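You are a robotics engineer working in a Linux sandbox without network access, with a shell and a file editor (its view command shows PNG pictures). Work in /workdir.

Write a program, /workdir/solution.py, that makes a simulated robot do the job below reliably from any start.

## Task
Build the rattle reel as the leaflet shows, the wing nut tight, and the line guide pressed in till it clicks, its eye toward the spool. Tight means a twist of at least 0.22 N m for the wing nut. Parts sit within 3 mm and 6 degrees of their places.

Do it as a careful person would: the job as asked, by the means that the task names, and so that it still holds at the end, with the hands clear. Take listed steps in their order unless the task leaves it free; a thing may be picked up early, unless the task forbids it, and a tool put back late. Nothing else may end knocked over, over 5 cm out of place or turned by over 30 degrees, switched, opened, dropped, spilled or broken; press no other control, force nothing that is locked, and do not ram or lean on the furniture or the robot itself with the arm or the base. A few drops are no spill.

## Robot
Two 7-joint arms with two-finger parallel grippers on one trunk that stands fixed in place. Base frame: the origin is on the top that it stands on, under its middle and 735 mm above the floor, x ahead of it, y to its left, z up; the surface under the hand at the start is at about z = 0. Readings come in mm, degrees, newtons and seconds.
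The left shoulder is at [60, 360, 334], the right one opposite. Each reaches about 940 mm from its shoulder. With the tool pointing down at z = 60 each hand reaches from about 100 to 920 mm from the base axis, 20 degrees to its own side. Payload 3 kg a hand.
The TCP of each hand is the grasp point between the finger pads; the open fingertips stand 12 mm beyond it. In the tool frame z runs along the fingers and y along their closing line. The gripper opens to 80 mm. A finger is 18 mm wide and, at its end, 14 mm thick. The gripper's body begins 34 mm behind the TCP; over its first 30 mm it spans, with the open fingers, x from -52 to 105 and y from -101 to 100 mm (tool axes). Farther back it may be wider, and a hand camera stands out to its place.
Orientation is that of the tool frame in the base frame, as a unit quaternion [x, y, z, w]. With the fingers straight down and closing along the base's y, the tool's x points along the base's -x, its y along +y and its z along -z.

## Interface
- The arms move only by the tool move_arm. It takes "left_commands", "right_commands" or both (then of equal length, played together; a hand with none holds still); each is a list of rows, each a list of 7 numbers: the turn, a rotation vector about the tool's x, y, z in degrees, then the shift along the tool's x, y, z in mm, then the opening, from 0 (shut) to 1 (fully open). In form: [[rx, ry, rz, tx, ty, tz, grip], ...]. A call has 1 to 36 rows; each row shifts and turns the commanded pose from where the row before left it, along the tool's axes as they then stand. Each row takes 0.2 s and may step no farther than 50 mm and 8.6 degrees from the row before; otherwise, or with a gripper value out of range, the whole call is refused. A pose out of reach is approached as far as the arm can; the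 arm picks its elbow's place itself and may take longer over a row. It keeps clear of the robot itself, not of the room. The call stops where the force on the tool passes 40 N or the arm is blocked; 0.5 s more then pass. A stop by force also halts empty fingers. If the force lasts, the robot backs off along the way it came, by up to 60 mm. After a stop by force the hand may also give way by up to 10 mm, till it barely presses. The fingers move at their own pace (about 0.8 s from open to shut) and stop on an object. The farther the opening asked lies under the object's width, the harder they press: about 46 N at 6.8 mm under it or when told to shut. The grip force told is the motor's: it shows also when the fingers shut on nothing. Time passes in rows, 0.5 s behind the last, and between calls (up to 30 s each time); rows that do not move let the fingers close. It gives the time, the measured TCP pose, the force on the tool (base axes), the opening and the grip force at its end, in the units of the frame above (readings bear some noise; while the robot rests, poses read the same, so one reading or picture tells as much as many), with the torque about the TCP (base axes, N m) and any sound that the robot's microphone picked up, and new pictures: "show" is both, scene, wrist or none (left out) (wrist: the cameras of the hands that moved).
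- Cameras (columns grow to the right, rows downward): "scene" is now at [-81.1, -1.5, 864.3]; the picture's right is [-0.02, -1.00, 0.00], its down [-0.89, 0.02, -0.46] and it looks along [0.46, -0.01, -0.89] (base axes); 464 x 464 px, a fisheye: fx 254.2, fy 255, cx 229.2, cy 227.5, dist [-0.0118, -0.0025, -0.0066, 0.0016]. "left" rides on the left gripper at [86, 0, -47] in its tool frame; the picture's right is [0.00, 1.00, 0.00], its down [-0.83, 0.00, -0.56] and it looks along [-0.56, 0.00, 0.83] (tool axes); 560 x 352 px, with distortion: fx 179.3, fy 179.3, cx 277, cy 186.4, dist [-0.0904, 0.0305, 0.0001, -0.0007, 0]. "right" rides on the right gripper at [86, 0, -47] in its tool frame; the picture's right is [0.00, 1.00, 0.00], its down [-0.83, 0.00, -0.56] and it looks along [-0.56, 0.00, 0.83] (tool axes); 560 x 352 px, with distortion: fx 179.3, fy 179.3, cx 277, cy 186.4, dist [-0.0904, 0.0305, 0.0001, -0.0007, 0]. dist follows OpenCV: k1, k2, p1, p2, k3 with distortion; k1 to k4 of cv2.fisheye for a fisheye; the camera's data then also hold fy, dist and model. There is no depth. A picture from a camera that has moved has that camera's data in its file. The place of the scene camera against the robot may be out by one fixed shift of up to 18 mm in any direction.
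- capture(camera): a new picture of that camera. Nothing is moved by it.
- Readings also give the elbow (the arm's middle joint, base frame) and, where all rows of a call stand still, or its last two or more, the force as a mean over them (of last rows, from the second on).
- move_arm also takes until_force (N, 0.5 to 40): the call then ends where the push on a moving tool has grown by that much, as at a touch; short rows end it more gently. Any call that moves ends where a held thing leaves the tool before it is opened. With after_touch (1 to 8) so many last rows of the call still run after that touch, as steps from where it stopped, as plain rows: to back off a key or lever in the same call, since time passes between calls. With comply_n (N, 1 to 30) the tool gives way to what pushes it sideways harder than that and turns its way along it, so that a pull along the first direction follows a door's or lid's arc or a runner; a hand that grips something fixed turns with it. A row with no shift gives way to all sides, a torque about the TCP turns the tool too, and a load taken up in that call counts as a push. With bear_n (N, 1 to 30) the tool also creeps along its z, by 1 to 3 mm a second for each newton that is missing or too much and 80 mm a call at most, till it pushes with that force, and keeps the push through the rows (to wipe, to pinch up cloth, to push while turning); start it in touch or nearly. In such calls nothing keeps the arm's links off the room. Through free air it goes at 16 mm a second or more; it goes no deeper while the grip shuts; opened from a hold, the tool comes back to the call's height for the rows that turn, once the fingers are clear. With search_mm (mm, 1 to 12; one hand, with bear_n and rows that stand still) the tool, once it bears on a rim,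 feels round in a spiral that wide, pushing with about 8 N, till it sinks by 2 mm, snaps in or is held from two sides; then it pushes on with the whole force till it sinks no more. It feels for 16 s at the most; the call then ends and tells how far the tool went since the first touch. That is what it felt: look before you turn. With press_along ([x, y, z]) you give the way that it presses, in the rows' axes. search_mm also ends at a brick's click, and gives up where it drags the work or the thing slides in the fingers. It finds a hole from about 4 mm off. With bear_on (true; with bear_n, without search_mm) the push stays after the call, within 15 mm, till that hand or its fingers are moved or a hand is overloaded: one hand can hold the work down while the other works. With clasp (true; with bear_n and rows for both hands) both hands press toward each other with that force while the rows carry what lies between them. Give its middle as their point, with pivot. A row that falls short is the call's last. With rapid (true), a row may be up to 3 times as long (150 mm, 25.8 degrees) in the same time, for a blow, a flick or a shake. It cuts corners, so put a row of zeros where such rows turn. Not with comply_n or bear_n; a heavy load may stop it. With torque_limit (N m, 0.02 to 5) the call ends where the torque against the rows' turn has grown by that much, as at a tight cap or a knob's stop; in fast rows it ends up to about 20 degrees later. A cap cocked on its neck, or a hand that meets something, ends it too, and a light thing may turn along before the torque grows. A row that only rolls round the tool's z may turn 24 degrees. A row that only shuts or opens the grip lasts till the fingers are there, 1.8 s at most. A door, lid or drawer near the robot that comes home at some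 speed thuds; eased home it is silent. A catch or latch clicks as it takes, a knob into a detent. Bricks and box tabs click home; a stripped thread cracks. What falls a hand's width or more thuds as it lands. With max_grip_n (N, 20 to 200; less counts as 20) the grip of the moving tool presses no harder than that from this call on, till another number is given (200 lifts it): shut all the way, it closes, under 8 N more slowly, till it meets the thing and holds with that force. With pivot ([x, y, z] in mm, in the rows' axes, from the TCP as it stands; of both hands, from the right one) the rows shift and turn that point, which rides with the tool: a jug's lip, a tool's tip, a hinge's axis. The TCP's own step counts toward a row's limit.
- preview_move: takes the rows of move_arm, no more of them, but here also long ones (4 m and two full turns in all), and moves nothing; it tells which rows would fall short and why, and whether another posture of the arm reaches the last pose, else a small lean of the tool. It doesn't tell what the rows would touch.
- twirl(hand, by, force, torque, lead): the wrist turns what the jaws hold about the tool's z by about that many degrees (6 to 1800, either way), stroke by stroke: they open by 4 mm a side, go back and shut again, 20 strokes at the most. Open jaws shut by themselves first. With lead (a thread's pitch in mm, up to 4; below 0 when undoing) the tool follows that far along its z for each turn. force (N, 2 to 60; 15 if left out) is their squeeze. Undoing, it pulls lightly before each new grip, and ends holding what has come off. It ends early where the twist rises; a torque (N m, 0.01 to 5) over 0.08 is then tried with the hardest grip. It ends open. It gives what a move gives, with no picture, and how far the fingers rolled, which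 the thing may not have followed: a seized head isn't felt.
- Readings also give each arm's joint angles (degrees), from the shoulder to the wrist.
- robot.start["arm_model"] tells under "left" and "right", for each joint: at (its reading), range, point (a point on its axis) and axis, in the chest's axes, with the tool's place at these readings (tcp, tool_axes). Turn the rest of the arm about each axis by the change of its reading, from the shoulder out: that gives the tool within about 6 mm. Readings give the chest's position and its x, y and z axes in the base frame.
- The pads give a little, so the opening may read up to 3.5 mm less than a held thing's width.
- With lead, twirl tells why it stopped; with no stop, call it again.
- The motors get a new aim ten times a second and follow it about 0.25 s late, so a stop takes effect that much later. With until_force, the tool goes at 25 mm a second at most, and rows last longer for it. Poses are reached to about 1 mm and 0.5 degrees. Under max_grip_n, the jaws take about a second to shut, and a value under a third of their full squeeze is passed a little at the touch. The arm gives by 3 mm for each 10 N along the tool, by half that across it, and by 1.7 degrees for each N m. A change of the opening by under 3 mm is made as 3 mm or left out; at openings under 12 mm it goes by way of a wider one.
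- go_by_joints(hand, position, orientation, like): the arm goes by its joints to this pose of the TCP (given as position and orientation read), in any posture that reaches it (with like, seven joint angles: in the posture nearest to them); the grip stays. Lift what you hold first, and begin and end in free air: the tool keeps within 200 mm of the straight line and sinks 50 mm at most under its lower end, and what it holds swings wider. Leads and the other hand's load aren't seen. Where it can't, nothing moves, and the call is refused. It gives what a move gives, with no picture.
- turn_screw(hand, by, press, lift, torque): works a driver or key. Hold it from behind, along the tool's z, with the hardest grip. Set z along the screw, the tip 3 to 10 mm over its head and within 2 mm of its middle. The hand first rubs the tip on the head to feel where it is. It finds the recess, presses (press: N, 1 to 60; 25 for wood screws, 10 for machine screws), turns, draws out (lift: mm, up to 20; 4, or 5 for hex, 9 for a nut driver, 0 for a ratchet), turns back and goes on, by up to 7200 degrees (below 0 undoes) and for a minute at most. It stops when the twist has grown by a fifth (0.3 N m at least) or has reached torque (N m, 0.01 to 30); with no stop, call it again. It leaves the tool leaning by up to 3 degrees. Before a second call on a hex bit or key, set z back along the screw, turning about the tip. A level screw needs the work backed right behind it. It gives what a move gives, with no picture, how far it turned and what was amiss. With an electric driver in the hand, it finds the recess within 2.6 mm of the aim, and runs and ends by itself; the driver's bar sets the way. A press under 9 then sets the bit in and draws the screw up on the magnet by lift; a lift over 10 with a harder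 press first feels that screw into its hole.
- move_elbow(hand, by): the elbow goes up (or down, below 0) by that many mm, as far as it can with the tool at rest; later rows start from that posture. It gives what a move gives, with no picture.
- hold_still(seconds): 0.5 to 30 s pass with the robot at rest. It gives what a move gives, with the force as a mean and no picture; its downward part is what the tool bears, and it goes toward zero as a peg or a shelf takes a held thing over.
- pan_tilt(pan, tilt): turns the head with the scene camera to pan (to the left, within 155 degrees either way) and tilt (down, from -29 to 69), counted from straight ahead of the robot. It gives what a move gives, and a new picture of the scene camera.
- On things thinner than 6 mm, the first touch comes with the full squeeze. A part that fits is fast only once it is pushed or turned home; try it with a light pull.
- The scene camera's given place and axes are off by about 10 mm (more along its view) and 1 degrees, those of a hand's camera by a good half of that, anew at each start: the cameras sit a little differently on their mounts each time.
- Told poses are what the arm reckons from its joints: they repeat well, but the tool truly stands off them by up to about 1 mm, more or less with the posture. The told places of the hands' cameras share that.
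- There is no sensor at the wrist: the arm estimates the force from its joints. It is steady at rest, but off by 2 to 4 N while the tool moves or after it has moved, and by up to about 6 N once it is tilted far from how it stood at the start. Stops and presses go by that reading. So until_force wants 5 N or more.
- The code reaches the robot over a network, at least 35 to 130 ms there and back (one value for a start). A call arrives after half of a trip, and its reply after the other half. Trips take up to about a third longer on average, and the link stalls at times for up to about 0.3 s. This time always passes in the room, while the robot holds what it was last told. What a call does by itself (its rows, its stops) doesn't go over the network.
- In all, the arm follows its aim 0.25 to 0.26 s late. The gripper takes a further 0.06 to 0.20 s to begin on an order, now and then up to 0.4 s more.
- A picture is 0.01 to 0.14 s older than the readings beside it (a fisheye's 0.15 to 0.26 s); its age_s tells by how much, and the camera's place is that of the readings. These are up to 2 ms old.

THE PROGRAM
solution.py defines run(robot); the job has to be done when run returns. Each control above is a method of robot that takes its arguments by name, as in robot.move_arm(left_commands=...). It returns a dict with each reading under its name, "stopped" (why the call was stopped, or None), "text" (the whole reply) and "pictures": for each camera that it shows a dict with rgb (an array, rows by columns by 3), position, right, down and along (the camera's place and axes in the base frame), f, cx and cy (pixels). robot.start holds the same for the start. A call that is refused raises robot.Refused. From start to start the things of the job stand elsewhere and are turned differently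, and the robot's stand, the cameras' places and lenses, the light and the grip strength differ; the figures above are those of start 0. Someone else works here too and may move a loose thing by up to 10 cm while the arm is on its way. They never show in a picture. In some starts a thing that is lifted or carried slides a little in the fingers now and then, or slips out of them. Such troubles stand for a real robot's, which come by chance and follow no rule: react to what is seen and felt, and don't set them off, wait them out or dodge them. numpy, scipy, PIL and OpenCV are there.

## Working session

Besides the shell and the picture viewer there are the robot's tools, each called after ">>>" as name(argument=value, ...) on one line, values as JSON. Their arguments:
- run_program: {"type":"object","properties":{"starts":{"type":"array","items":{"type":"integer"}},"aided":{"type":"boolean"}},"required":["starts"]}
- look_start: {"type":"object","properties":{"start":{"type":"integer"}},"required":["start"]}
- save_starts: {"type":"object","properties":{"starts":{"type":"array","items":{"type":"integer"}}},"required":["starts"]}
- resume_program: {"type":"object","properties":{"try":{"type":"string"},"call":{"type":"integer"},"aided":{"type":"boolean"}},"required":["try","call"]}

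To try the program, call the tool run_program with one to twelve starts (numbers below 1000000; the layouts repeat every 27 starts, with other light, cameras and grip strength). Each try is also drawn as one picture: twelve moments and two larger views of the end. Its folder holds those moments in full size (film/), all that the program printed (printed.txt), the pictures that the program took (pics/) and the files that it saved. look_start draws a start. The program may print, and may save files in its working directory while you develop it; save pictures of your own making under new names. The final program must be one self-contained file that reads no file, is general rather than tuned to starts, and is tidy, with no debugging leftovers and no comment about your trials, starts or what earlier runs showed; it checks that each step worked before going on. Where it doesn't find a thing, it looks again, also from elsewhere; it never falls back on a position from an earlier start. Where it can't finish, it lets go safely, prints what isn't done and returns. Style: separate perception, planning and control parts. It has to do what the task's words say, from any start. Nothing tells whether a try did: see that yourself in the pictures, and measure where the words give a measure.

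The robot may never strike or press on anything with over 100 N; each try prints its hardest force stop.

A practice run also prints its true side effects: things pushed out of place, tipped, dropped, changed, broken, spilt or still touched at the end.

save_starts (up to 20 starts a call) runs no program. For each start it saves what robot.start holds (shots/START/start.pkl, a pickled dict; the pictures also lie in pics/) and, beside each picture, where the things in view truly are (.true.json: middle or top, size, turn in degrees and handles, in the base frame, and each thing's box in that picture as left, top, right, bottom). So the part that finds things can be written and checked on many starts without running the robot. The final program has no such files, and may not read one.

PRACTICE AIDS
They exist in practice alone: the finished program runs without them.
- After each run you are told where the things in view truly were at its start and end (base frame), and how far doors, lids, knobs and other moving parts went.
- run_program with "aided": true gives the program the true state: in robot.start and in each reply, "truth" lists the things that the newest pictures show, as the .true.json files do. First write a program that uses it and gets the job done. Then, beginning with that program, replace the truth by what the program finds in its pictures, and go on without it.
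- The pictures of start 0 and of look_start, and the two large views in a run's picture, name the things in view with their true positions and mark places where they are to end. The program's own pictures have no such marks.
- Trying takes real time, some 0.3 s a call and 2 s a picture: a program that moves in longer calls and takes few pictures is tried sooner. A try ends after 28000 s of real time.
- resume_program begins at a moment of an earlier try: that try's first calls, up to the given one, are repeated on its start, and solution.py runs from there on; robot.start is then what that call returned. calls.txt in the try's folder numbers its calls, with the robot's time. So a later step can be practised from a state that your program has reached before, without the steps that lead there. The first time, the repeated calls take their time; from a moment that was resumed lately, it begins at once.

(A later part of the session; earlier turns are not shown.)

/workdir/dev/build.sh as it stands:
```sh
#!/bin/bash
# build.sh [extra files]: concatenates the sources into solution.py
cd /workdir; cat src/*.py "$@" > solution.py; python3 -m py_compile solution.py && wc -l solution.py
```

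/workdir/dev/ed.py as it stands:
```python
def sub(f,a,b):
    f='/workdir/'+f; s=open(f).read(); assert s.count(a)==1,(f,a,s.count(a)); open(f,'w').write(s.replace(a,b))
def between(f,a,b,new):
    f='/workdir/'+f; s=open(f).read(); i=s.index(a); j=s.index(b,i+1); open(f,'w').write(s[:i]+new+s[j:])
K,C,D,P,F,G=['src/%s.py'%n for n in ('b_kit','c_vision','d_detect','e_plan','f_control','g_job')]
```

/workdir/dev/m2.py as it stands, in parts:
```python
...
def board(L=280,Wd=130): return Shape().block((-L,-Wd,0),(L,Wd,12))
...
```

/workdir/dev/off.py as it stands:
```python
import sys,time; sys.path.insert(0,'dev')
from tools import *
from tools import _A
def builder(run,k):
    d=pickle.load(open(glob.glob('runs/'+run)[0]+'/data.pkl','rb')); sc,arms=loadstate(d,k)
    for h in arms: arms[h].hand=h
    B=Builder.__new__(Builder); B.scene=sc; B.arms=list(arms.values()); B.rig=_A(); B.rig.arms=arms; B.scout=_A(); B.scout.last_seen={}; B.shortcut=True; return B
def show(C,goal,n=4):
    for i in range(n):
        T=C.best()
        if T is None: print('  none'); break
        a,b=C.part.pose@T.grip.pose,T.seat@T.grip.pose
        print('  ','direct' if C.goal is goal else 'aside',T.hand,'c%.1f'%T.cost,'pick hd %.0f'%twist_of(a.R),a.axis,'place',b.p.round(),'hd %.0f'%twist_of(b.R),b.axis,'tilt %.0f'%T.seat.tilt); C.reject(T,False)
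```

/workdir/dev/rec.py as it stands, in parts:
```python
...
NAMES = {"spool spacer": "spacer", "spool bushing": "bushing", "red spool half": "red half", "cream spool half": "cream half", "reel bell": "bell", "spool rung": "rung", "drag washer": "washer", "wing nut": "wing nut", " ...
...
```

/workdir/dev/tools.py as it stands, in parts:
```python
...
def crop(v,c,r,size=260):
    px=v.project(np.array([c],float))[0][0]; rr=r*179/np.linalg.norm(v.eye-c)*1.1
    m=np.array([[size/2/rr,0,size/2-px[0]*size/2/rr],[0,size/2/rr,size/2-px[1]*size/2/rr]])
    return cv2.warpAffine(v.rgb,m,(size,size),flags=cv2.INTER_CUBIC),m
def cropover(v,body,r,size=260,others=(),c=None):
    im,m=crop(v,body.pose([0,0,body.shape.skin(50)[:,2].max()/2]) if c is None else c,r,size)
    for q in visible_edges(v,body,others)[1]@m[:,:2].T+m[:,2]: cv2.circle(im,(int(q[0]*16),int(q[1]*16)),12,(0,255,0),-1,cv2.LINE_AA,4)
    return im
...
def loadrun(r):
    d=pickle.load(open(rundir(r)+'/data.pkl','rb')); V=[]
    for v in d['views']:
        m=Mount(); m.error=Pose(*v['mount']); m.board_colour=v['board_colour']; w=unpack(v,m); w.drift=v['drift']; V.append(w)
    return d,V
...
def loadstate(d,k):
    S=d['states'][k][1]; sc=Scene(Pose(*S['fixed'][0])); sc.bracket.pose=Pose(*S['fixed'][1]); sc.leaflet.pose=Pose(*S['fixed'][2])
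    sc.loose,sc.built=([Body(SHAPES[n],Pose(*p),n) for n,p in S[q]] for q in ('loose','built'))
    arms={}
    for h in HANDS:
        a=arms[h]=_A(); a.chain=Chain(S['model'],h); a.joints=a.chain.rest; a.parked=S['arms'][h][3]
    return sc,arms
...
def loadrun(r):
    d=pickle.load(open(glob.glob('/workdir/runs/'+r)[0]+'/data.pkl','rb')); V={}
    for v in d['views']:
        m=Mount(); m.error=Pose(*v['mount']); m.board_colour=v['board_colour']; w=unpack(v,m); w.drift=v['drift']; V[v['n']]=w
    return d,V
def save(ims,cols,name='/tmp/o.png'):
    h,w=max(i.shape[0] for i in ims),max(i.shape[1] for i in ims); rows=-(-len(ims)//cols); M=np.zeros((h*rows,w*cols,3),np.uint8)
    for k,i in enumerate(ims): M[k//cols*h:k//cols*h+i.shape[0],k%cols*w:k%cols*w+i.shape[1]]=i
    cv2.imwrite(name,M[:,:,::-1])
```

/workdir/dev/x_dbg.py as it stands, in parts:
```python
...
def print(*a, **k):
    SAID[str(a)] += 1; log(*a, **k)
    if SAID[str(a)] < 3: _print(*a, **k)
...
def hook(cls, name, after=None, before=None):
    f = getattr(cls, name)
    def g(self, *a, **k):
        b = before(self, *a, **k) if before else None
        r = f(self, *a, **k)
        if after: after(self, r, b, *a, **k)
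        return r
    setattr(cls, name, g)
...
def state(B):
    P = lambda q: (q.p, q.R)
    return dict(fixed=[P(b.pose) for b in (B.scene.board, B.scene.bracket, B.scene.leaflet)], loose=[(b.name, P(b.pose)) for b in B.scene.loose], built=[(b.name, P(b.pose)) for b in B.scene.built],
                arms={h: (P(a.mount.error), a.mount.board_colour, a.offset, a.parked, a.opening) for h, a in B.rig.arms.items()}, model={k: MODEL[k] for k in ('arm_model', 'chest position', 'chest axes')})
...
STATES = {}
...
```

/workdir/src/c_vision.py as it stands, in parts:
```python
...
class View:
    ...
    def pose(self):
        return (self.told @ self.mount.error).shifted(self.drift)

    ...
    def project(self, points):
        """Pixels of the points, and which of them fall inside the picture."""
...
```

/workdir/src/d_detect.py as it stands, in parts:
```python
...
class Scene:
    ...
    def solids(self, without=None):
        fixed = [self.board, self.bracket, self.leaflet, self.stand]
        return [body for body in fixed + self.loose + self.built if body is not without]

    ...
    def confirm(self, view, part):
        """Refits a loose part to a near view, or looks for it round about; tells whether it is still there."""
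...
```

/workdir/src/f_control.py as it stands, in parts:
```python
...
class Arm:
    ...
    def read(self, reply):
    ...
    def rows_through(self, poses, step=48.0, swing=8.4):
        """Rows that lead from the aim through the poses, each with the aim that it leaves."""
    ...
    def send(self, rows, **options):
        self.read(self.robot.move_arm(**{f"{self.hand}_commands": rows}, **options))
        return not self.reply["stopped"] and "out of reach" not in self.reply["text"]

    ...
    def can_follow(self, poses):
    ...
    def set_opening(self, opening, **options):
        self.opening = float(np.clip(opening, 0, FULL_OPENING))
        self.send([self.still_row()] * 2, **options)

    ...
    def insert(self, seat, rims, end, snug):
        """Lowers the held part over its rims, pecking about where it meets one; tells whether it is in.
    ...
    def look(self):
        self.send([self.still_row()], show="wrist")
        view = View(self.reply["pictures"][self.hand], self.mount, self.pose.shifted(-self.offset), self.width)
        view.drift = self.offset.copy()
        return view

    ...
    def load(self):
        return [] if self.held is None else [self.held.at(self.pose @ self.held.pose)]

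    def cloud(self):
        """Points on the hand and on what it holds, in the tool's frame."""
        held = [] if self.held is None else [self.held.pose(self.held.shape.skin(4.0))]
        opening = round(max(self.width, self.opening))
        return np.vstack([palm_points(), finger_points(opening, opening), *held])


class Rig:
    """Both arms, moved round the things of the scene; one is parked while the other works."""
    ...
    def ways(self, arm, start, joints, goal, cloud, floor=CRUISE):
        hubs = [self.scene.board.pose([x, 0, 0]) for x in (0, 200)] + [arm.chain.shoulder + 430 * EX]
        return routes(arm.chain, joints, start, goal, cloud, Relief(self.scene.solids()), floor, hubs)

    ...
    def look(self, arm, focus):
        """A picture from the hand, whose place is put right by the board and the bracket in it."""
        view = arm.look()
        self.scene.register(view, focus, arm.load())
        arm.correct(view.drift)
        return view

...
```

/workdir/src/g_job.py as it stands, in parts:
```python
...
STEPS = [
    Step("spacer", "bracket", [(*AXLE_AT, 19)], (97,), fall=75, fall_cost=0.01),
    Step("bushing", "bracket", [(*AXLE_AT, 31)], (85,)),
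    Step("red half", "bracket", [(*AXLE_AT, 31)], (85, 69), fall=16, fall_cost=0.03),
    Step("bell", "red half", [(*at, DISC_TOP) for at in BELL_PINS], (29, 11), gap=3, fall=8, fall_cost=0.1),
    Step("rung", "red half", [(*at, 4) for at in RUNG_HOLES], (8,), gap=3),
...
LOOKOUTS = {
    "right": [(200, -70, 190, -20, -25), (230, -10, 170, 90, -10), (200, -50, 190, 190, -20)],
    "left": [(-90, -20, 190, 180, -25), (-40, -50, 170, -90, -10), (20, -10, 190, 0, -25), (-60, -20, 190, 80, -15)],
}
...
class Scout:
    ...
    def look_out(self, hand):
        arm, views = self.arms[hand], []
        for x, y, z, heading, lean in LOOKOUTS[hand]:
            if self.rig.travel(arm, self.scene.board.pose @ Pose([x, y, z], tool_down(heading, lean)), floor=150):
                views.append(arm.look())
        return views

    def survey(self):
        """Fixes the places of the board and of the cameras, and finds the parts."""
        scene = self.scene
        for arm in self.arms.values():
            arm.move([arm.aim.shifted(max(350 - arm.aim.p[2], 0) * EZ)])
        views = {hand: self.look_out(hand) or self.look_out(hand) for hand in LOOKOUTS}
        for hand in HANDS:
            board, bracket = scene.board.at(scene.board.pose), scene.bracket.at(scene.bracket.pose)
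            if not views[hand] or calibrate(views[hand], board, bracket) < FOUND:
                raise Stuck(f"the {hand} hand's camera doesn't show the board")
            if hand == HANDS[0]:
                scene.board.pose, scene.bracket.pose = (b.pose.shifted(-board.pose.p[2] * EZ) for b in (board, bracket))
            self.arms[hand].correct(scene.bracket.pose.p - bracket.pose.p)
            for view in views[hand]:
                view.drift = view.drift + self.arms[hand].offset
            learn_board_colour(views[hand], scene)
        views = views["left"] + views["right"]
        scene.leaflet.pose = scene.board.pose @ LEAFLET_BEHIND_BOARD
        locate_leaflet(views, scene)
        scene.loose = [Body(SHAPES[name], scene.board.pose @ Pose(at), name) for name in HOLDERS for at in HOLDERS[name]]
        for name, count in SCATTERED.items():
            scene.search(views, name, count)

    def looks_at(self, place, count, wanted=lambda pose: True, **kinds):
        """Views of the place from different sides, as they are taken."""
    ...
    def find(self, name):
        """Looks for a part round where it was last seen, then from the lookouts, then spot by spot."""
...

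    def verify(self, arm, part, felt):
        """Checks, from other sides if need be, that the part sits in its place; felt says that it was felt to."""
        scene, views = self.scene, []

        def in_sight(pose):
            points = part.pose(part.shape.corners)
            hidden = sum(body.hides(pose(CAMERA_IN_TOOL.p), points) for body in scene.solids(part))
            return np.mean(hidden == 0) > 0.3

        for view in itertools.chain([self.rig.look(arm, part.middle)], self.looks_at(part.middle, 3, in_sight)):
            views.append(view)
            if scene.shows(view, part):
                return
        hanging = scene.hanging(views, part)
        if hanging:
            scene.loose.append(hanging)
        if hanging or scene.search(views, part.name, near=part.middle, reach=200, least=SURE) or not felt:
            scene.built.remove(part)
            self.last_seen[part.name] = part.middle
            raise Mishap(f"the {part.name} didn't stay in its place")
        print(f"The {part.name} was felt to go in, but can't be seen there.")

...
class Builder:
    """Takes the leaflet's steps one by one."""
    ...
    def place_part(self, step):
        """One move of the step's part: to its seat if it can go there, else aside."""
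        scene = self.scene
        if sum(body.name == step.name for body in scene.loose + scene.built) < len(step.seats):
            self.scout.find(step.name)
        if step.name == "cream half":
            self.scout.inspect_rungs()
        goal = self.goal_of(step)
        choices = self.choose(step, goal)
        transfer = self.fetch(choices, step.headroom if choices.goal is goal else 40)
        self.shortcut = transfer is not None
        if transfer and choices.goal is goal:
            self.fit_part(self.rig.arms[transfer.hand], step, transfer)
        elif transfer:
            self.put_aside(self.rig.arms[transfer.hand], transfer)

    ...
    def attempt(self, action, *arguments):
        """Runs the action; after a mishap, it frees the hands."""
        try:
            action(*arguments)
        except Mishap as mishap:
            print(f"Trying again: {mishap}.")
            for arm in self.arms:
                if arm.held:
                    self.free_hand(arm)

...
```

```bash
cd /workdir; cp -r src dev/src_bak2; python3 - <<'E'
import sys; sys.path.insert(0,'dev')
from ed import *
sub(G,'''    def verify(self, arm, part, felt):''','''    def find_missing(self):
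        """Looks for each part that is neither fitted nor known to lie somewhere."""
        for step in STEPS:
            for _ in range(len(step.seats) - sum(body.name == step.name for body in self.scene.loose + self.scene.built)):
                self.find(step.name)

    def verify(self, arm, part, felt):''')
sub(G,'''        scene = self.scene
        if sum(body.name == step.name for body in scene.loose + scene.built) < len(step.seats):
            self.scout.find(step.name)
        if step.name == "cream half":''','''        if step.name == "cream half":''')
sub(G,'''        """Runs the action; after a mishap, it frees the hands."""
        try:
''','''        """Runs the action once all parts are accounted for; after a mishap, it frees the hands."""
        self.scout.find_missing()
        try:
''')
E
cat > dev/x_drop.py <<'E'

# ---- development: forced drops
_rng = np.random.default_rng(globals().get('SEED', 0)); _left = Counter(DROPS)
_drive = Rig.drive
def _drop_drive(rig, arm, goal, then, floor):
    if arm.held is None or _left[arm.held.name] <= 0 or getattr(rig, 'no_drop', False): return _drive(rig, arm, goal, then, floor)
    for way in rig.ways(arm, arm.aim, arm.joints, goal, arm.cloud(), floor):
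        if arm.can_follow(way):
            _left[arm.held.name] -= 1; rig.no_drop = True
            rows = arm.rows_through(way); k = int(_rng.integers(0, min(len(rows), 30))); rows = rows[:k + 2]
            for r, _ in rows[k:]: r[6] = (arm.width + 6) / 80
            arm.send([r for r, _ in rows]); arm.aim = rows[-1][1]; o = arm.opening; arm.set_opening(arm.grip.width + 8); arm.set_opening(0); arm.look()
            name = arm.held.name
            print(' DROP', name, k, arm.pose.p.round(), [(np.round(t['centre']), round(t['tilt'])) for t in arm.robot.truth if NAMES.get(t['name']) == name and not any(np.linalg.norm(b.middle - t['centre']) < 8 for b in rig.scene.loose + rig.scene.built if b.name == name)])
            return False
    return False
Rig.drive = _drop_drive
hook(Builder, 'fit_part', lambda B, *a: setattr(B.rig, 'no_drop', False))
E
cat > dev/x_e.py <<'E'
SEED=1; DROPS={'spacer':1,'bushing':1,'bell':2,'rung':4,'washer':1,'wing nut':1,'guide':1}
E
dev/build.sh dev/rec.py dev/x_dbg.py dev/x_e.py dev/x_drop.py; python3 - <<'E'
import json,glob
print(open(glob.glob('/workdir/shots/*/pics/*scene*.true.json')[0]).read()[:1200])
E
```

```text
2365 solution.py
{"time_s": 0.0, "things": [{"name": "spool spacer", "centre": [327.0, -105.0, 18.0], "size": [24.0, 23.0, 12.0], "yaw": 92.0, "tilt": 0, "foot_top_z": [12.0, 24.0]}, {"name": "spool bushing", "centre": [377.0, -111.0, 47.0], "size": [13.0, 13.0, 69.0], "yaw": -45.0, "tilt": 0, "foot_top_z": [12.0, 81.0]}, {"name": "red spool half", "centre": [144.0, -69.0, 34.0], "size": [104.0, 104.0, 44.0], "yaw": -45.0, "tilt": 0, "foot_top_z": [12.0, 56.0], "box": [221, 234, 253, 264]}, {"name": "cream spool half", "centre": [251.0, 12.0, 24.0], "size": [104.0, 104.0, 24.0], "yaw": 63.0, "tilt": 0, "foot_top_z": [12.0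, 36.0], "box": [196, 208, 227, 237]}, {"name": "reel bell", "centre": [345.0, -359.0, 21.0], "size": [17.0, 17.0, 18.0], "yaw": 97.0, "tilt": 0, "foot_top_z": [12.0, 30.0]}, {"name": "reel bell", "centre": [593.0, -319.0, 7.0], "size": [17.0, 17.0, 18.0], "yaw": -118.0, "tilt": 97, "foot_top_z": [-5.0, 19.0]}, {"name": "reel bell", "centre": [393.0, -189.0, 21.0], "size": [17.0, 17.0, 18.0], "yaw": -91.0, "tilt": 0, "foot_top_z": [12.0, 30.0]}, {"name": "spool rung", "centre": [451.0, -249.0, 42.0], "size": [10.0, 10.0, 52.0], "yaw": -45.0, "tilt": 0, "foot_top_z": [16.0, 68.0]}, 
```

>>> run_program(starts=[101,104], aided=true)

```text
start 101: the program ran to its end; ended at 555 s after 293 calls; force stops 0; side effects: none; picture: runs/043_start101/film.png
truly, at the start (base frame, mm): spool spacer middle [402.0, -312.0, 18.0], turned -25.0 degrees; spool bushing middle [377.0, -111.0, 47.0], turned -45.0 degrees; red spool half middle [144.0, -69.0, 34.0], turned -45.0 degrees; cream spool half middle [238.0, 26.0, 24.0], turned -45.0 degrees; reel bell middle [525.0, -184.0, 21.0], turned 159.0 degrees; reel bell middle [491.0, -407.0, 9.0], turned -12.0 degrees; reel bell middle [561.0, -368.0, 9.0], turned -69.0 degrees; spool rung middle [451.0, -249.0, 42.0], turned -45.0 degrees; spool rung middle [487.0, -284.0, 42.0], turned -45.0 degrees; spool rung middle [522.0, -320.0, 42.0], turned -45.0 degrees; spool rung middle [490.0, -210.0, 42.0], turned -45.0 degrees; spool rung middle [525.0, -245.0, 42.0], turned -45.0 degrees; spool rung middle [561.0, -281.0, 42.0], turned -45.0 degrees; drag washer middle [419.0, -153.0, 22.0], turned -45.0 degrees; wing nut middle [348.0, -444.0, 10.0], turned -156.0 degrees; line guide middle [430.0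, -411.0, 49.0], turned -45.0 degrees
truly, at the end (base frame, mm): spool spacer middle [304.0, -215.0, 37.0], turned -156.0 degrees; spool bushing middle [283.0, -203.0, 37.0], turned -69.0 degrees; red spool half middle [144.0, -69.0, 34.0], turned -45.0 degrees; cream spool half middle [238.0, 26.0, 24.0], turned -45.0 degrees; reel bell middle [525.0, -184.0, 21.0], turned 159.0 degrees; reel bell middle [491.0, -407.0, 9.0], turned -12.0 degrees; reel bell middle [561.0, -368.0, 9.0], turned -69.0 degrees; spool rung middle [451.0, -249.0, 42.0], turned -45.0 degrees; spool rung middle [487.0, -284.0, 42.0], turned -45.0 degrees; spool rung middle [522.0, -320.0, 42.0], turned -45.0 degrees; spool rung middle [490.0, -210.0, 42.0], turned -45.0 degrees; spool rung middle [525.0, -245.0, 42.0], turned -45.0 degrees; spool rung middle [561.0, -281.0, 42.0], turned -45.0 degrees; drag washer middle [419.0, -153.0, 22.0], turned -45.0 degrees; line guide middle [430.0, -411.0, 49.0], turned -45.0 degrees; reel bracket middle [288.0, -199.0, 70.0], turned -45.0 degrees
 DROP spacer 6 [ 344. -255.  131.] [(array([ 387., -318.,   18.]), 180)]
Trying again: the spacer slipped out of the fingers.
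 DROP bushing 3 [ 304. -215.  202.] [(array([ 283., -203.,   37.]), 90)]
Trying again: the bushing slipped out of the fingers.
Trying again: the fingers missed the bushing.
Trying again: the fingers missed the bushing.
Trying again: no bushing is seen where a hand can take it.
Trying again: no bushing is seen where a hand can take it.
Trying again: the bushing isn't where it was.
FAIL at 1 call 293     raise Stuck(f"the work doesn't get on to the {step.name}") <run_path>.Stuck: the work doesn't get on to the bushing

start 104: the program ran to its end; ended at 807 s after 474 calls; force stops 0; side effects: none; picture: runs/043_start104/film.png
truly, at the start (base frame, mm): spool spacer middle [386.0, -335.0, 18.0], turned 121.0 degrees; spool bushing middle [377.0, -111.0, 47.0], turned -45.0 degrees; red spool half middle [222.0, -291.0, 31.0], turned -129.0 degrees; cream spool half middle [238.0, 26.0, 24.0], turned -45.0 degrees; reel bell middle [454.0, -187.0, 21.0], turned -29.0 degrees; reel bell middle [373.0, -178.0, 21.0], turned 53.0 degrees; reel bell middle [494.0, -334.0, 21.0], turned 146.0 degrees; spool rung middle [451.0, -249.0, 42.0], turned -45.0 degrees; spool rung middle [487.0, -284.0, 42.0], turned -45.0 degrees; spool rung middle [522.0, -320.0, 42.0], turned -45.0 degrees; spool rung middle [490.0, -210.0, 42.0], turned -45.0 degrees; spool rung middle [525.0, -245.0, 42.0], turned -45.0 degrees; spool rung middle [561.0, -281.0, 42.0], turned -45.0 degrees; drag washer middle [419.0, -153.0, 22.0], turned -45.0 degrees; wing nut middle [577.0, -328.0, 13.0], turned 108.0 degrees; line guide middle [430.0, -411.0, 49.0], turned -45.0 degrees
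truly, at the end (base frame, mm): spool spacer middle [304.0, -215.0, 37.0], turned -18.0 degrees; spool bushing middle [185.0, -76.0, 18.0], turned 30.0 degrees; red spool half middle [222.0, -291.0, 31.0], turned -129.0 degrees; cream spool half middle [238.0, 26.0, 24.0], turned -45.0 degrees; reel bell middle [454.0, -187.0, 21.0], turned -29.0 degrees; reel bell middle [373.0, -178.0, 21.0], turned 53.0 degrees; reel bell middle [494.0, -334.0, 21.0], turned 146.0 degrees; spool rung middle [451.0, -249.0, 42.0], turned -45.0 degrees; spool rung middle [490.0, -210.0, 42.0], turned -45.0 degrees; drag washer middle [419.0, -153.0, 22.0], turned -45.0 degrees; line guide middle [430.0, -411.0, 49.0], turned -45.0 degrees; reel bracket middle [288.0, -199.0, 70.0], turned -45.0 degrees; reel parts board middle [320.0, -167.0, 18.0], turned -45.0 degrees; reel leaflet middle [498.0, 27.0, 133.0], turned -43.0 degrees
 DROP spacer 6 [ 334. -258.  133.] [(array([ 400., -313.,   18.]), 180)]
Trying again: the spacer slipped out of the fingers.
 DROP bushing 3 [ 305. -214.  203.] [(array([ 379., -125.,   18.]), 90)]
Trying again: the bushing slipped out of the fingers.
Trying again: the bushing isn't where it was.
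  REACH 144 time: 280.7 | left_position: [224.2, -174.6, 103.3] | left_orientation: [0.857, -0.362, 0.337, 0.142] | left_wrist_force: [-0.3, 3.3, 0.3] | left_wrist_torque: [-0.21, 0.05, 0.0] | left_width: 26.9 | left_grasp_f
  STOP 144 [ 224.  -174.4  102.7] reach
Trying again: the fingers missed the bushing.
Trying again: no bushing is seen where a hand can take it.
Trying again: the bushing isn't where it was.
Trying again: no bushing is seen where a hand can take it.
FAIL at 1 call 474     raise Stuck(f"the work doesn't get on to the {step.name}") <run_path>.Stuck: the work doesn't get on to the bushing
```

```bash
cd /workdir; cut -c1-200 runs/043_start101/log.txt | grep -v "^ *File\|^    " | head -70; echo; cut -c1-200 runs/043_start104/log.txt | grep -v "^ *File\|^    " | head -90
```

```text
 search red half 7 [(array([143., -68.,  34.]), 0)]
 search cream half 7 [(array([237.,  26.,  25.]), 0)]
 search bell 7 [(array([ 562., -367.,    9.]), 0), (array([ 491., -406.,    9.]), 0), (array([ 526., -183.,   21.]), 0)]
 search spacer 7 [(array([ 402., -311.,   18.]), 0)]
 search wing nut 7 [(array([ 348., -444.,   10.]), 0)]
0 place_part spacer call 27 t 49 short 0
 take l c1.3 lean 0 hd -105>-15 fall 51 agr 0.92 moved [-0.7 -0.4  0. ] w 22.6/24
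 DROP spacer 6 [ 344. -255.  131.] [(array([ 387., -318.,   18.]), 180)]
Trying again: the spacer slipped out of the fingers.
0 place_part spacer call 41 t 84 short 0
 search spacer 2 [(array([ 387., -318.,   18.]), 0)]
 take l c0.7 lean 0 hd -105>-15 fall 51 agr 0.91 moved [-0.4  0.8 -0. ] w 22.4/24
 held 0.60 end 51.0 d [-0.2  0.   0.1] [-0.   0.7  0. ] off [ 0.4  0.2 -0.1] 
 seen True 0.89 n103 [-0.1  0.3  0.6] true (array([ 0.1, -0.2, -0.8]), -156.0, 180)
1 place_part bushing call 64 t 118 short 0
 take l c1.5 lean 0 hd -15>-30 fall 0 agr 0.81 moved [ 1. -0. -0.] w 11.2/12
 DROP bushing 3 [ 304. -215.  202.] [(array([ 283., -203.,   37.]), 90)]
Trying again: the bushing slipped out of the fingers.
1 place_part bushing call 78 t 136 short 0
 search bushing 2 []
 search bushing 3 []
 search bushing 7 [(array([ 327., -193.,   37.]), 90)]
 search bushing 1 []
  missed right 0.0 12.5 [-6.  -0.   8.8] [ 0.  0. 60.] [-0.5  0.5 -0.7]
Trying again: the fingers missed the bushing.
1 place_part bushing call 123 t 223 short 0
 search bushing 2 []
 search bushing 3 []
 search bushing 7 [(array([ 328., -194.,   37.]), 90)]
 search bushing 1 []
  missed right 0.0 12.5 [-6.   0.   9.1] [ 0.  0. 60.] [-0.5  0.5 -0.7]
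Trying again: the fingers missed the bushing.
1 place_part bushing call 167 t 310 short 1
 search bushing 2 []
 search bushing 3 []
 search bushing 7 [(array([ 327., -193.,   37.]), 90)]
 search bushing 1 []
  missed right 0.0 12.5 [-6.  -0.   9.1] [ 0.  0. 60.] [-0.5  0.5 -0.7]
Trying again: the fingers missed the bushing.
1 place_part bushing call 211 t 396 short 2
 search bushing 2 []
 search bushing 3 []
Trying again: no bushing is seen where a hand can take it.
1 place_part bushing call 220 t 413 short 2
 search bushing 2 []
 search bushing 3 []
Trying again: no bushing is seen where a hand can take it.
1 place_part bushing call 237 t 442 short 6
 search bushing 2 []
 search bushing 3 []
Trying again: no bushing is seen where a hand can take it.
1 place_part bushing call 246 t 463 short 6
 search bushing 2 []
 search bushing 3 []
Trying again: no bushing is seen where a hand can take it.
1 place_part bushing call 256 t 484 short 6
 search bushing 2 []
 search bushing 3 []
Trying again: no bushing is seen where a hand can take it.
1 place_part bushing call 265 t 501 short 6
 search bushing 2 [(array([ 286., -216.,   66.]), 0)]
 search bushing 1 []
Trying again: the bushing isn't where it was.
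1 place_part bushing call 275 t 521 short 6
 search bushing 2 []
 search bushing 3 []
Trying again: no bushing is seen where a hand can take it.
1 place_part bushing call 284 t 536 short 6
 search bushing 2 []
 search bushing 3 []

 search red half 7 [(array([ 223., -291.,   32.]), 10)]
 search cream half 7 [(array([237.,  26.,  25.]), 0)]
 search bell 7 [(array([ 454., -185.,   21.]), 0), (array([ 494., -333.,   21.]), 0), (array([ 374., -178.,   21.]), 0)]
 search spacer 7 [(array([ 386., -334.,   18.]), 0)]
 search wing nut 7 [(array([ 576., -327.,   13.]), 23)]
0 place_part spacer call 27 t 48 short 0
 take l c0.8 lean 0 hd -90>-15 fall 51 agr 0.90 moved [-0.6 -1.3  0. ] w 22.2/24
 DROP spacer 6 [ 334. -258.  133.] [(array([ 400., -313.,   18.]), 180)]
Trying again: the spacer slipped out of the fingers.
0 place_part spacer call 41 t 85 short 0
 search spacer 2 [(array([ 400., -313.,   18.]), 0)]
 take l c0.9 lean 0 hd -120>-150 fall 51 agr 0.85 moved [0.3 0.4 0. ] w 22.7/24
 held 0.66 end 50.9 d [-0.  -0.   1.4] [0.1 2.2 0. ] off [ 0.3  0.1 -1.5] 
 seen True 0.94 n103 [0.  0.3 0.8] true (array([-1., -1., -1.]), -18.0, 180)
1 place_part bushing call 64 t 119 short 0
 take l c1.5 lean 0 hd -135>-150 fall 0 agr 0.67 moved [-0.2 -0.7 -0. ] w 11.7/12
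  ODD 74 ['heard: thud'] ['heard']
 DROP bushing 3 [ 305. -214.  203.] [(array([ 379., -125.,   18.]), 90)]
Trying again: the bushing slipped out of the fingers.
1 place_part bushing call 78 t 138 short 0
 search bushing 2 [(array([ 380., -123.,   18.]), 91)]
 search bushing 1 []
 take ASIDE tilt 91>90 l c15.5 lean 0 hd -132>-60 fall 0 agr 0.34 moved [-1.2 -0.7  0. ] w 10.9/12
 search bushing 1 []
1 place_part bushing call 98 t 172 short 0
 search bushing 1 []
Trying again: the bushing isn't where it was.
1 place_part bushing call 105 t 194 short 0
 search bushing 2 []
 search bushing 3 []
 search bushing 7 [(array([ 235., -185.,   37.]), 90)]
  REACH 144 time: 280.7 | left_position: [224.2, -174.6, 103.3] | left_orientation: [0.857, -0.362, 0.337, 0.142] | left_wrist_force: [-0.3, 3.3, 0.3] | left_wrist_torque: [-0.21, 0.05, 0.0] | left_wi
  STOP 144 [ 224.  -174.4  102.7] reach
 search bushing 1 []
  missed left 0.0 12.5 [-0.  0.  8.] [ 0.  0. 48.] [ 0. -0. -1.]
Trying again: the fingers missed the bushing.
1 place_part bushing call 158 t 303 short 3
 search bushing 2 []
 search bushing 3 []
 search bushing 7 []
 search bushing 2 []
 search bushing 2 []
 search bushing 2 []
 search bushing 2 []
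 search bushing 2 []
 search bushing 2 []
 search bushing 2 []
 search bushing 2 []
 search bushing 2 []
 search bushing 2 []
 search bushing 2 []
Trying again: no bushing is seen where a hand can take it.
1 place_part bushing call 296 t 514 short 35
 search bushing 2 []
 search bushing 3 []
 search bushing 7 []
 search bushing 2 []
 search bushing 2 []
 search bushing 2 []
 search bushing 2 []
 search bushing 2 []
 search bushing 2 []
 search bushing 2 []
 search bushing 2 [(array([187., -75.,  19.]), 90)]
 search bushing 1 []
Trying again: the bushing isn't where it was.
1 place_part bushing call 417 t 701 short 64
 search bushing 2 []
 search bushing 3 []
Trying again: no bushing is seen where a hand can take it.
1 place_part bushing call 426 t 718 short 64
 search bushing 2 []
 search bushing 3 []
Trying again: no bushing is seen where a hand can take it.
1 place_part bushing call 438 t 740 short 65
 search bushing 2 []
 search bushing 3 []
Trying again: no bushing is seen where a hand can take it.
1 place_part bushing call 447 t 757 short 65
 search bushing 2 []
 search bushing 3 []
Trying again: no bushing is seen where a hand can take it.
1 place_part bushing call 456 t 774 short 65
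 search bushing 2 []
 search bushing 3 []
Trying again: no bushing is seen where a hand can take it.
1 place_part bushing call 465 t 789 short 65
 search bushing 2 []
 search bushing 3 []
Trying again: no bushing is seen where a hand can take it.
```

View /workdir/runs/043_start104/film.png

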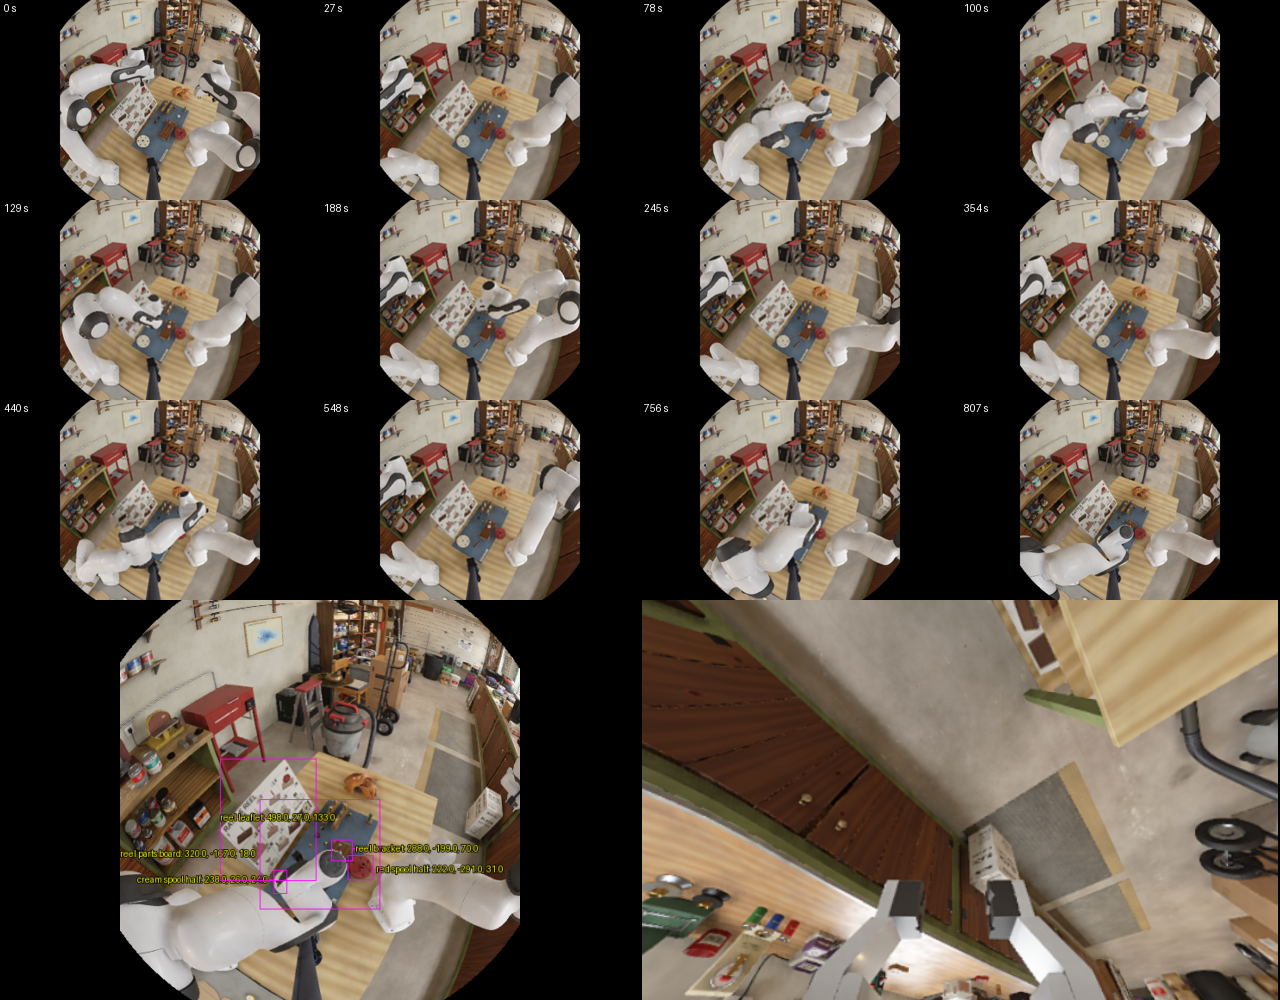

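```bash
cd /workdir; cat > dev/t.py <<'E'
from off import *
ims=[]
for run,lo,hi in (('043_start101',78,110),('043_start104',78,125)):
    d,V=loadrun(run)
    for n,v in V.items():
        if lo<=n<=hi:
            t=[t for t in v.meta['truth'] if t['name']=='spool bushing']
            if t and v.project(np.array([t[0]['centre']],float))[1][0]:
                im=crop(v,t[0]['centre'],60,200)[0]; cv2.putText(im,str(n),(2,14),0,.5,(255,255,0)); ims.append(im)
print(len(ims)); save(ims[:24],6)
names=set()
for f in glob.glob('shots/*/pics/*.true.json'):
    import json
    for t in json.load(open(f))['things']: names.add(t['name'])
print(names)
E
python3 -c "import sys;sys.path.insert(0,'dev');exec(open('dev/t.py').read())"
```

```text
16
{'cream spool half', 'drag washer', 'reel leaflet', 'red spool half', 'wing nut', 'spool rung', 'reel bell', 'spool bushing', 'line guide', 'spool spacer'}
```

View /tmp/o.png

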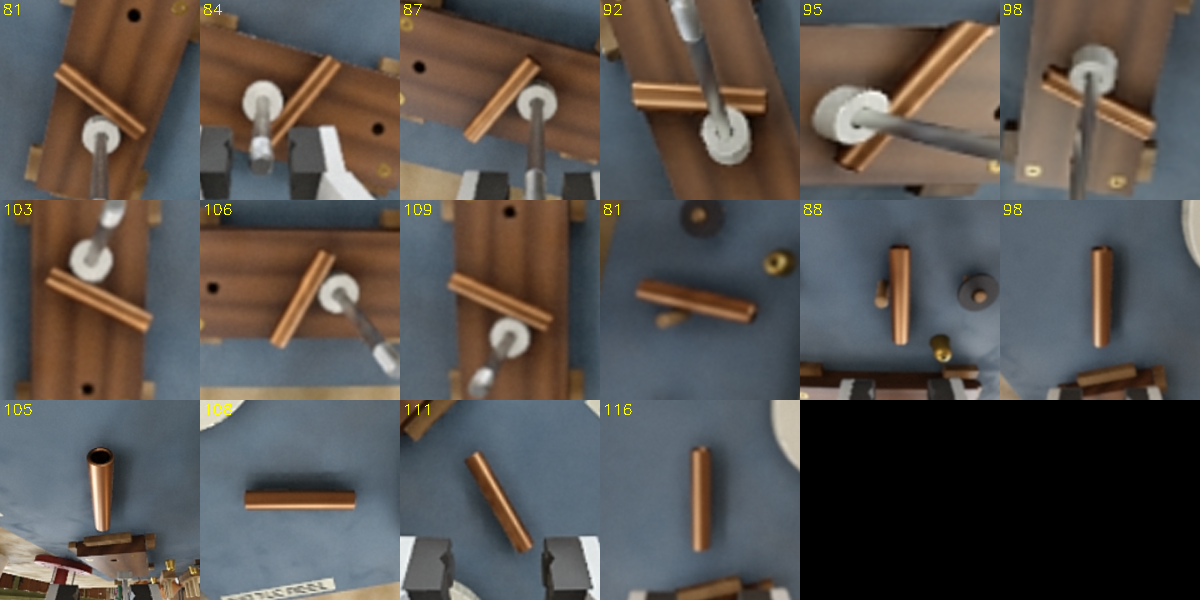

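```bash
cd /workdir; cat > dev/x_e.py <<'E'
SEED=2; DROPS={}
def _assemble(B):
    global _rng
    _rng=np.random.default_rng(int(abs(B.scene.board.pose.p[0])*1000)%1000)
    for k in range(3): B.attempt(B.place_part, STEPS[k])
    B.scout.find_missing=lambda: None
    _left.update({'rung':6,'washer':1,'guide':1})
    for step in [STEPS[4]]*6+[STEPS[6],STEPS[8]]:
        B.rig.no_drop=False
        B.attempt(B.place_part, step)
        STATES['d%d'%ROBOT.n]=(ROBOT.n,state(B))
        list(B.scout.looks_at(np.array([*B.scout.last_seen[step.name][:2],60.]),3))
    STATES['end']=(ROBOT.n,state(B))
    for hand in LOOKOUTS: B.scout.look_out(hand)
Builder.assemble=_assemble
E
dev/build.sh dev/rec.py dev/x_dbg.py dev/x_e.py dev/x_drop.py
```

```text
2379 solution.py
```

>>> run_program(starts=[109,112,118], aided=true)

```text
start 109: the program ran to its end; ended at 470 s after 289 calls; force stops 0; side effects: none; picture: runs/044_start109/film.png
truly, at the start (base frame, mm): spool bushing middle [377.0, -111.0, 47.0], turned -45.0 degrees; red spool half middle [293.0, -30.0, 34.0], turned 34.0 degrees; cream spool half middle [178.0, 69.0, 24.0], turned -49.0 degrees; reel bell middle [535.0, -192.0, 21.0], turned 104.0 degrees; reel bell middle [310.0, -346.0, 21.0], turned -41.0 degrees; reel bell middle [269.0, -358.0, 9.0], turned 109.0 degrees; spool rung middle [451.0, -249.0, 42.0], turned -45.0 degrees; spool rung middle [487.0, -284.0, 42.0], turned -45.0 degrees; spool rung middle [522.0, -320.0, 42.0], turned -45.0 degrees; spool rung middle [490.0, -210.0, 42.0], turned -45.0 degrees; spool rung middle [525.0, -245.0, 42.0], turned -45.0 degrees; spool rung middle [561.0, -281.0, 42.0], turned -45.0 degrees; drag washer middle [419.0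, -153.0, 22.0], turned -45.0 degrees; wing nut middle [399.0, -471.0, 10.0], turned 147.0 degrees; line guide middle [430.0, -411.0, 49.0], turned -45.0 degrees; reel leaflet middle [527.0, -5.0, 133.0], turned -46.0 degrees
truly, at the end (base frame, mm): spool bushing middle [303.0, -215.0, 78.0], turned -59.0 degrees; red spool half middle [303.0, -215.0, 65.0], turned 75.0 degrees; cream spool half middle [178.0, 69.0, 24.0], turned -49.0 degrees; reel bell middle [535.0, -192.0, 21.0], turned 104.0 degrees; reel bell middle [310.0, -346.0, 21.0], turned -41.0 degrees; reel bell middle [269.0, -358.0, 9.0], turned 109.0 degrees; spool rung middle [295.0, -145.0, 21.0], turned -151.0 degrees; spool rung middle [398.0, -230.0, 38.0], turned -53.0 degrees; spool rung middle [427.0, -277.0, 17.0], turned 10.0 degrees; spool rung middle [517.0, -177.0, 17.0], turned -50.0 degrees; spool rung middle [518.0, -244.0, 56.0], turned -50.0 degrees; spool rung middle [385.0, -206.0, 38.0], turned -75.0 degrees; drag washer middle [419.0, -153.0, 22.0], turned -30.0 degrees; wing nut middle [399.0, -471.0, 10.0], turned 147.0 degrees; line guide middle [238.0, -161.0, 37.0], turned -132.0 degrees
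 DROP rung 1 [ 440. -201.  135.] [(array([ 517., -177.,   17.]), 90)]
Trying again: the rung slipped out of the fingers.
 DROP rung 9 [ 313. -179.  116.] [(array([ 295., -145.,   21.]), 100), (array([ 517., -177.,   17.]), 90)]
Trying again: the rung slipped out of the fingers.
 DROP rung 3 [ 348. -200.  134.] [(array([ 295., -145.,   21.]), 100), (array([ 398., -230.,   38.]), 0), (array([ 517., -177.,   17.]), 90)]
 DROP rung 1 [ 479. -231.  135.] [(array([ 295., -145.,   21.]), 100), (array([ 398., -230.,   38.]), 0), (array([ 517., -177.,   17.]), 90), (array([ 518., -244.,   56.]), 0)]
 DROP rung 5 [ 349. -193.  134.] [(array([ 295., -145.,   21.]), 100), (array([ 398., -230.,   38.]), 0), (array([ 517., -177.,   17.]), 90), (array([ 518., -244.,   56.]), 0), (array([ 385., -206.,   38.]), 0)]
 DROP rung 3 [ 402. -238.  135.] [(array([ 295., -145.,   21.]), 100), (array([ 398., -230.,   38.]), 0), (array([ 427., -277.,   17.]), 90), (array([ 517., -177.,   17.]), 90), (array([ 518., -244.,   56.]), 0), (array([ 385., -206.,   38.]), 0)]
 DROP washer 0 [ 390. -169.  110.] [(array([ 419., -153.,   22.]), 0)]
Trying again: the washer slipped out of the fingers.
 DROP guide 9 [ 248. -155.  120.] [(array([ 238., -161.,   37.]), 90)]
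Trying again: the guide slipped out of the fingers.
END call 289 t 470 short 0 8

start 112: the program ran to its end; ended at 129 s after 74 calls; force stops 0; side effects: none; picture: runs/044_start112/film.png
truly, at the start (base frame, mm): spool bushing middle [377.0, -111.0, 47.0], turned -45.0 degrees; red spool half middle [168.0, -266.0, 29.0], turned -48.0 degrees; cream spool half middle [267.0, -8.0, 24.0], turned 48.0 degrees; reel bell middle [619.0, -227.0, 9.0], turned 103.0 degrees; reel bell middle [395.0, -190.0, 21.0], turned 75.0 degrees; reel bell middle [523.0, -182.0, 21.0], turned 110.0 degrees; spool rung middle [451.0, -249.0, 42.0], turned -45.0 degrees; spool rung middle [487.0, -284.0, 42.0], turned -45.0 degrees; spool rung middle [522.0, -320.0, 42.0], turned -45.0 degrees; spool rung middle [490.0, -210.0, 42.0], turned -45.0 degrees; spool rung middle [525.0, -245.0, 42.0], turned -45.0 degrees; spool rung middle [561.0, -281.0, 42.0], turned -45.0 degrees; drag washer middle [419.0, -153.0, 22.0], turned -45.0 degrees; wing nut middle [205.0, -109.0, 22.0], turned 167.0 degrees; line guide middle [430.0, -411.0, 49.0], turned -45.0 degrees; reel leaflet middle [496.0, 23.0, 133.0], turned -46.0 degrees
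truly, at the end (base frame, mm): red spool half middle [168.0, -266.0, 29.0], turned -48.0 degrees; cream spool half middle [267.0, -8.0, 24.0], turned 48.0 degrees; wing nut middle [205.0, -109.0, 22.0], turned 167.0 degrees; reel bracket middle [288.0, -199.0, 70.0], turned -45.0 degrees; reel parts board middle [320.0, -168.0, 18.0], turned -45.0 degrees; reel leaflet middle [496.0, 23.0, 133.0], turned -46.0 degrees; reel care caddy middle [327.0, -443.0, -274.0], turned -45.0 degrees
Trying again: the fingers missed the red half.
FAIL at 2 call 74 ", line 927, in fitted     return next(body for body in [self.bracket, *self.built] if body.name == name) StopIteration

start 118: the program ran to its end; ended at 509 s after 295 calls; force stops 0; side effects: none; picture: runs/044_start118/film.png
truly, at the start (base frame, mm): spool spacer middle [629.0, -215.0, 6.0], turned -51.0 degrees; spool bushing middle [377.0, -111.0, 47.0], turned -45.0 degrees; red spool half middle [76.0, -115.0, 34.0], turned -158.0 degrees; cream spool half middle [194.0, 84.0, 24.0], turned 134.0 degrees; reel bell middle [332.0, -368.0, 21.0], turned -73.0 degrees; reel bell middle [438.0, -464.0, 9.0], turned 98.0 degrees; reel bell middle [504.0, -428.0, 9.0], turned 10.0 degrees; spool rung middle [451.0, -249.0, 42.0], turned -45.0 degrees; spool rung middle [487.0, -284.0, 42.0], turned -45.0 degrees; spool rung middle [522.0, -320.0, 42.0], turned -45.0 degrees; spool rung middle [490.0, -210.0, 42.0], turned -45.0 degrees; spool rung middle [525.0, -245.0, 42.0], turned -45.0 degrees; spool rung middle [561.0, -281.0, 42.0], turned -45.0 degrees; drag washer middle [419.0, -153.0, 22.0], turned -45.0 degrees; line guide middle [430.0, -411.0, 49.0], turned -45.0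 degrees; reel leaflet middle [500.0, 13.0, 133.0], turned -45.0 degrees
truly, at the end (base frame, mm): spool bushing middle [303.0, -215.0, 78.0], turned -55.0 degrees; red spool half middle [303.0, -215.0, 65.0], turned -165.0 degrees; cream spool half middle [194.0, 84.0, 24.0], turned 134.0 degrees; reel bell middle [332.0, -368.0, 21.0], turned -73.0 degrees; reel bell middle [438.0, -464.0, 9.0], turned 98.0 degrees; reel bell middle [504.0, -428.0, 9.0], turned 10.0 degrees; spool rung middle [362.0, -146.0, 17.0], turned 139.0 degrees; spool rung middle [397.0, -169.0, 17.0], turned 161.0 degrees; spool rung middle [594.0, -388.0, 5.0], turned -132.0 degrees; spool rung middle [313.0, -186.0, 75.0], turned -109.0 degrees; spool rung middle [350.0, -113.0, 17.0], turned -103.0 degrees; spool rung middle [330.0, -135.0, 17.0], turned 32.0 degrees; drag washer middle [337.0, -199.0, 57.0], turned -37.0 degrees; wing nut middle [137.0, -202.0, 10.0], turned -28.0 degrees; line guide middle [184.0, -100.0, 18.0], turned 49.0 degrees; reel leaflet middle [500.0, 13.0, 133.0], turned -45.0 degrees
 DROP rung 6 [ 314. -178.  116.] [(array([ 313., -186.,   75.]), 20)]
Trying again: the rung slipped out of the fingers.
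 DROP rung 4 [ 313. -178.  135.] [(array([ 386., -166.,   17.]), 90), (array([ 313., -186.,   75.]), 20)]
Trying again: the rung slipped out of the fingers.
 DROP rung 5 [ 314. -178.  135.] [(array([ 397., -169.,   17.]), 90), (array([ 313., -186.,   75.]), 21), (array([ 350., -114.,   17.]), 90)]
 DROP rung 6 [ 344. -193.  135.] [(array([ 396., -173.,   27.]), 86), (array([ 397., -169.,   17.]), 90), (array([ 313., -186.,   75.]), 21), (array([ 350., -114.,   17.]), 90)]
 DROP rung 9 [ 315. -177.  116.] [(array([ 396., -173.,   27.]), 86), (array([ 397., -169.,   17.]), 90), (array([ 313., -186.,   75.]), 21), (array([ 351., -113.,   17.]), 90), (array([ 332., -134.,   17.]), 90)]
 DROP rung 0 [ 493. -298.  134.] [(array([ 397., -169.,   17.]), 90), (array([ 594., -388.,    5.]), 90)]
 DROP washer 3 [ 303. -216.  150.] [(array([ 337., -199.,   57.]), 0)]
Trying again: the washer slipped out of the fingers.
 DROP guide 9 [ 248. -153.  120.] [(array([ 184., -100.,   18.]), 90)]
Trying again: the guide slipped out of the fingers.
END call 295 t 509 short 0 8
```

```bash
cd /workdir; cut -c1-200 runs/044_start112/log.txt | grep -v "^ *File\|^    " | head -40; tail -8 runs/044_start112/calls.txt | cut -c1-260; cat > dev/t.py <<'E'
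from off import *
d,V=loadrun('044_start112'); print(list(V), list(d['states']))
v=V[max(V)]; print([ (t['centre'],t['tilt'],t['foot_top_z']) for t in v.meta['truth'] if 'red' in t['name']])
sc,arms=loadstate(d,2); red=[b for b in sc.loose if b.name=='red half'][0]; print(red.pose.p,red.pose.tilt,red.pose.axis,red.middle)
ims=[cropover(v,red,90,400,sc.solids(red))]
print(sc.confirm(v,red),sc.agreement,red.pose.p,red.pose.tilt,red.pose.axis); ims.append(cropover(v,red,90,400,sc.solids(red))); ims.append(crop(v,red.middle,90,400)[0])
save(ims,3)
E
python3 -c "import sys;sys.path.insert(0,'dev');exec(open('dev/t.py').read())"
```

```text
 search red half 7 [(array([ 169., -267.,   29.]), 9)]
 search cream half 7 [(array([266.,  -8.,  24.]), 0)]
 search bell 7 [(array([ 619., -226.,    9.]), 0), (array([ 524., -180.,   20.]), 0), (array([ 396., -190.,   21.]), 0)]
 search spacer 7 [(array([146., -95.,  18.]), 0)]
 search wing nut 7 [(array([ 205., -109.,   22.]), 0)]
0 place_part spacer call 27 t 49 short 0
 take l c2.0 lean -20 hd 0>15 fall 51 agr 0.92 moved [1.5 0.7 0. ] w 22.9/24
 held 0.80 end 51.7 d [ 0.1 -0.  -0.2] [ 0.  -1.1  0. ] off [ 0.2  0.  -0.5] 
 seen True 0.79 n102 [-0.2 -0.4  0.5] true (array([-1. ,  0.2, -0.3]), 77.0, 0)
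1 place_part bushing call 44 t 86 short 0
 take l c1.5 lean 0 hd 0>-15 fall 0 agr 0.84 moved [ 0.6  0.1 -0. ] w 11.9/12
 held 0.87 end 0.0 d [-0.1  0.1 -0.9] [ 0.   0.4 -0. ] off [ 1.1  0.6 -0.8] 
 seen True 0.77 n157 [ 0.6 -0.4  0.5] true (array([-0.8, -0.5,  0.2]), -60.0, 0)
2 place_part red half call 61 t 112 short 0
  touch empty [-0.4  0.3 15.7] F [-1.2 -2.8  1.2]
  missed left 11.9 22 [ 6. -0.  8.] [ 0.   0.  38.5] [-0.7  0.2 -0.6]
Trying again: the fingers missed the red half.
2 place_part rung call 74 t 129 short 4
FAIL at 2 call 74 ", line 927, in fitted     return next(body for body in [self.bracket, *self.built] if body.name == name) StopIteration 
Traceback (most recent call last):
StopIteration

time: 129.2
left_position: [177.9, -269.2, 81.5]
left_orientation: [0.055, 0.905, 0.092, -0.412]
left_wrist_force: [-1.2, -2.3, -1.4]
left_wrist_torque: [0.19, 0.15, -0.43]
left_width: 35.9
left_grasp_force: 0.0
left_joint angles: [63.4, 55.1, 7.1, 75.0, 32.1, 85.2, 49.1]
left_elbow: [188.1, 82.1, 448.0]
right_position: [105.3, -878.2, 379.6]
right_orientation: [0.677, 0.736, 0.0, 0.001]
right_wrist_force: [0.1, -0.5, 0.8]
right_wrist_torque: [0.18, -0.06, -0.07]
right_width: 80.0
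right_grasp_fo
67 118.7 s preview_move
68 118.9 s preview_move
69 124.4 s move_arm
70 124.5 s preview_move
71 125.4 s move_arm
72 126.3 s move_arm
73 127.8 s move_arm
74 129.2 s move_arm
[7, 10, 13, 18, 21, 24, 27, 31, 38, 44, 48, 55, 61, 71] [0, 'c27', 1, 'c44', 2, 'c61', 'c74']
[([168.0, -266.0, 29.0], 8, [0.0, 58.0])]
[ 171.33 -264.81    7.53] 8.577458408422633 [-0.1  -0.11  0.99] [ 169.06 -267.17   29.28]
True 0.7603434492731701 [ 172.36 -264.2     5.82] 8.065061627155263 [-0.1  -0.1   0.99]
```

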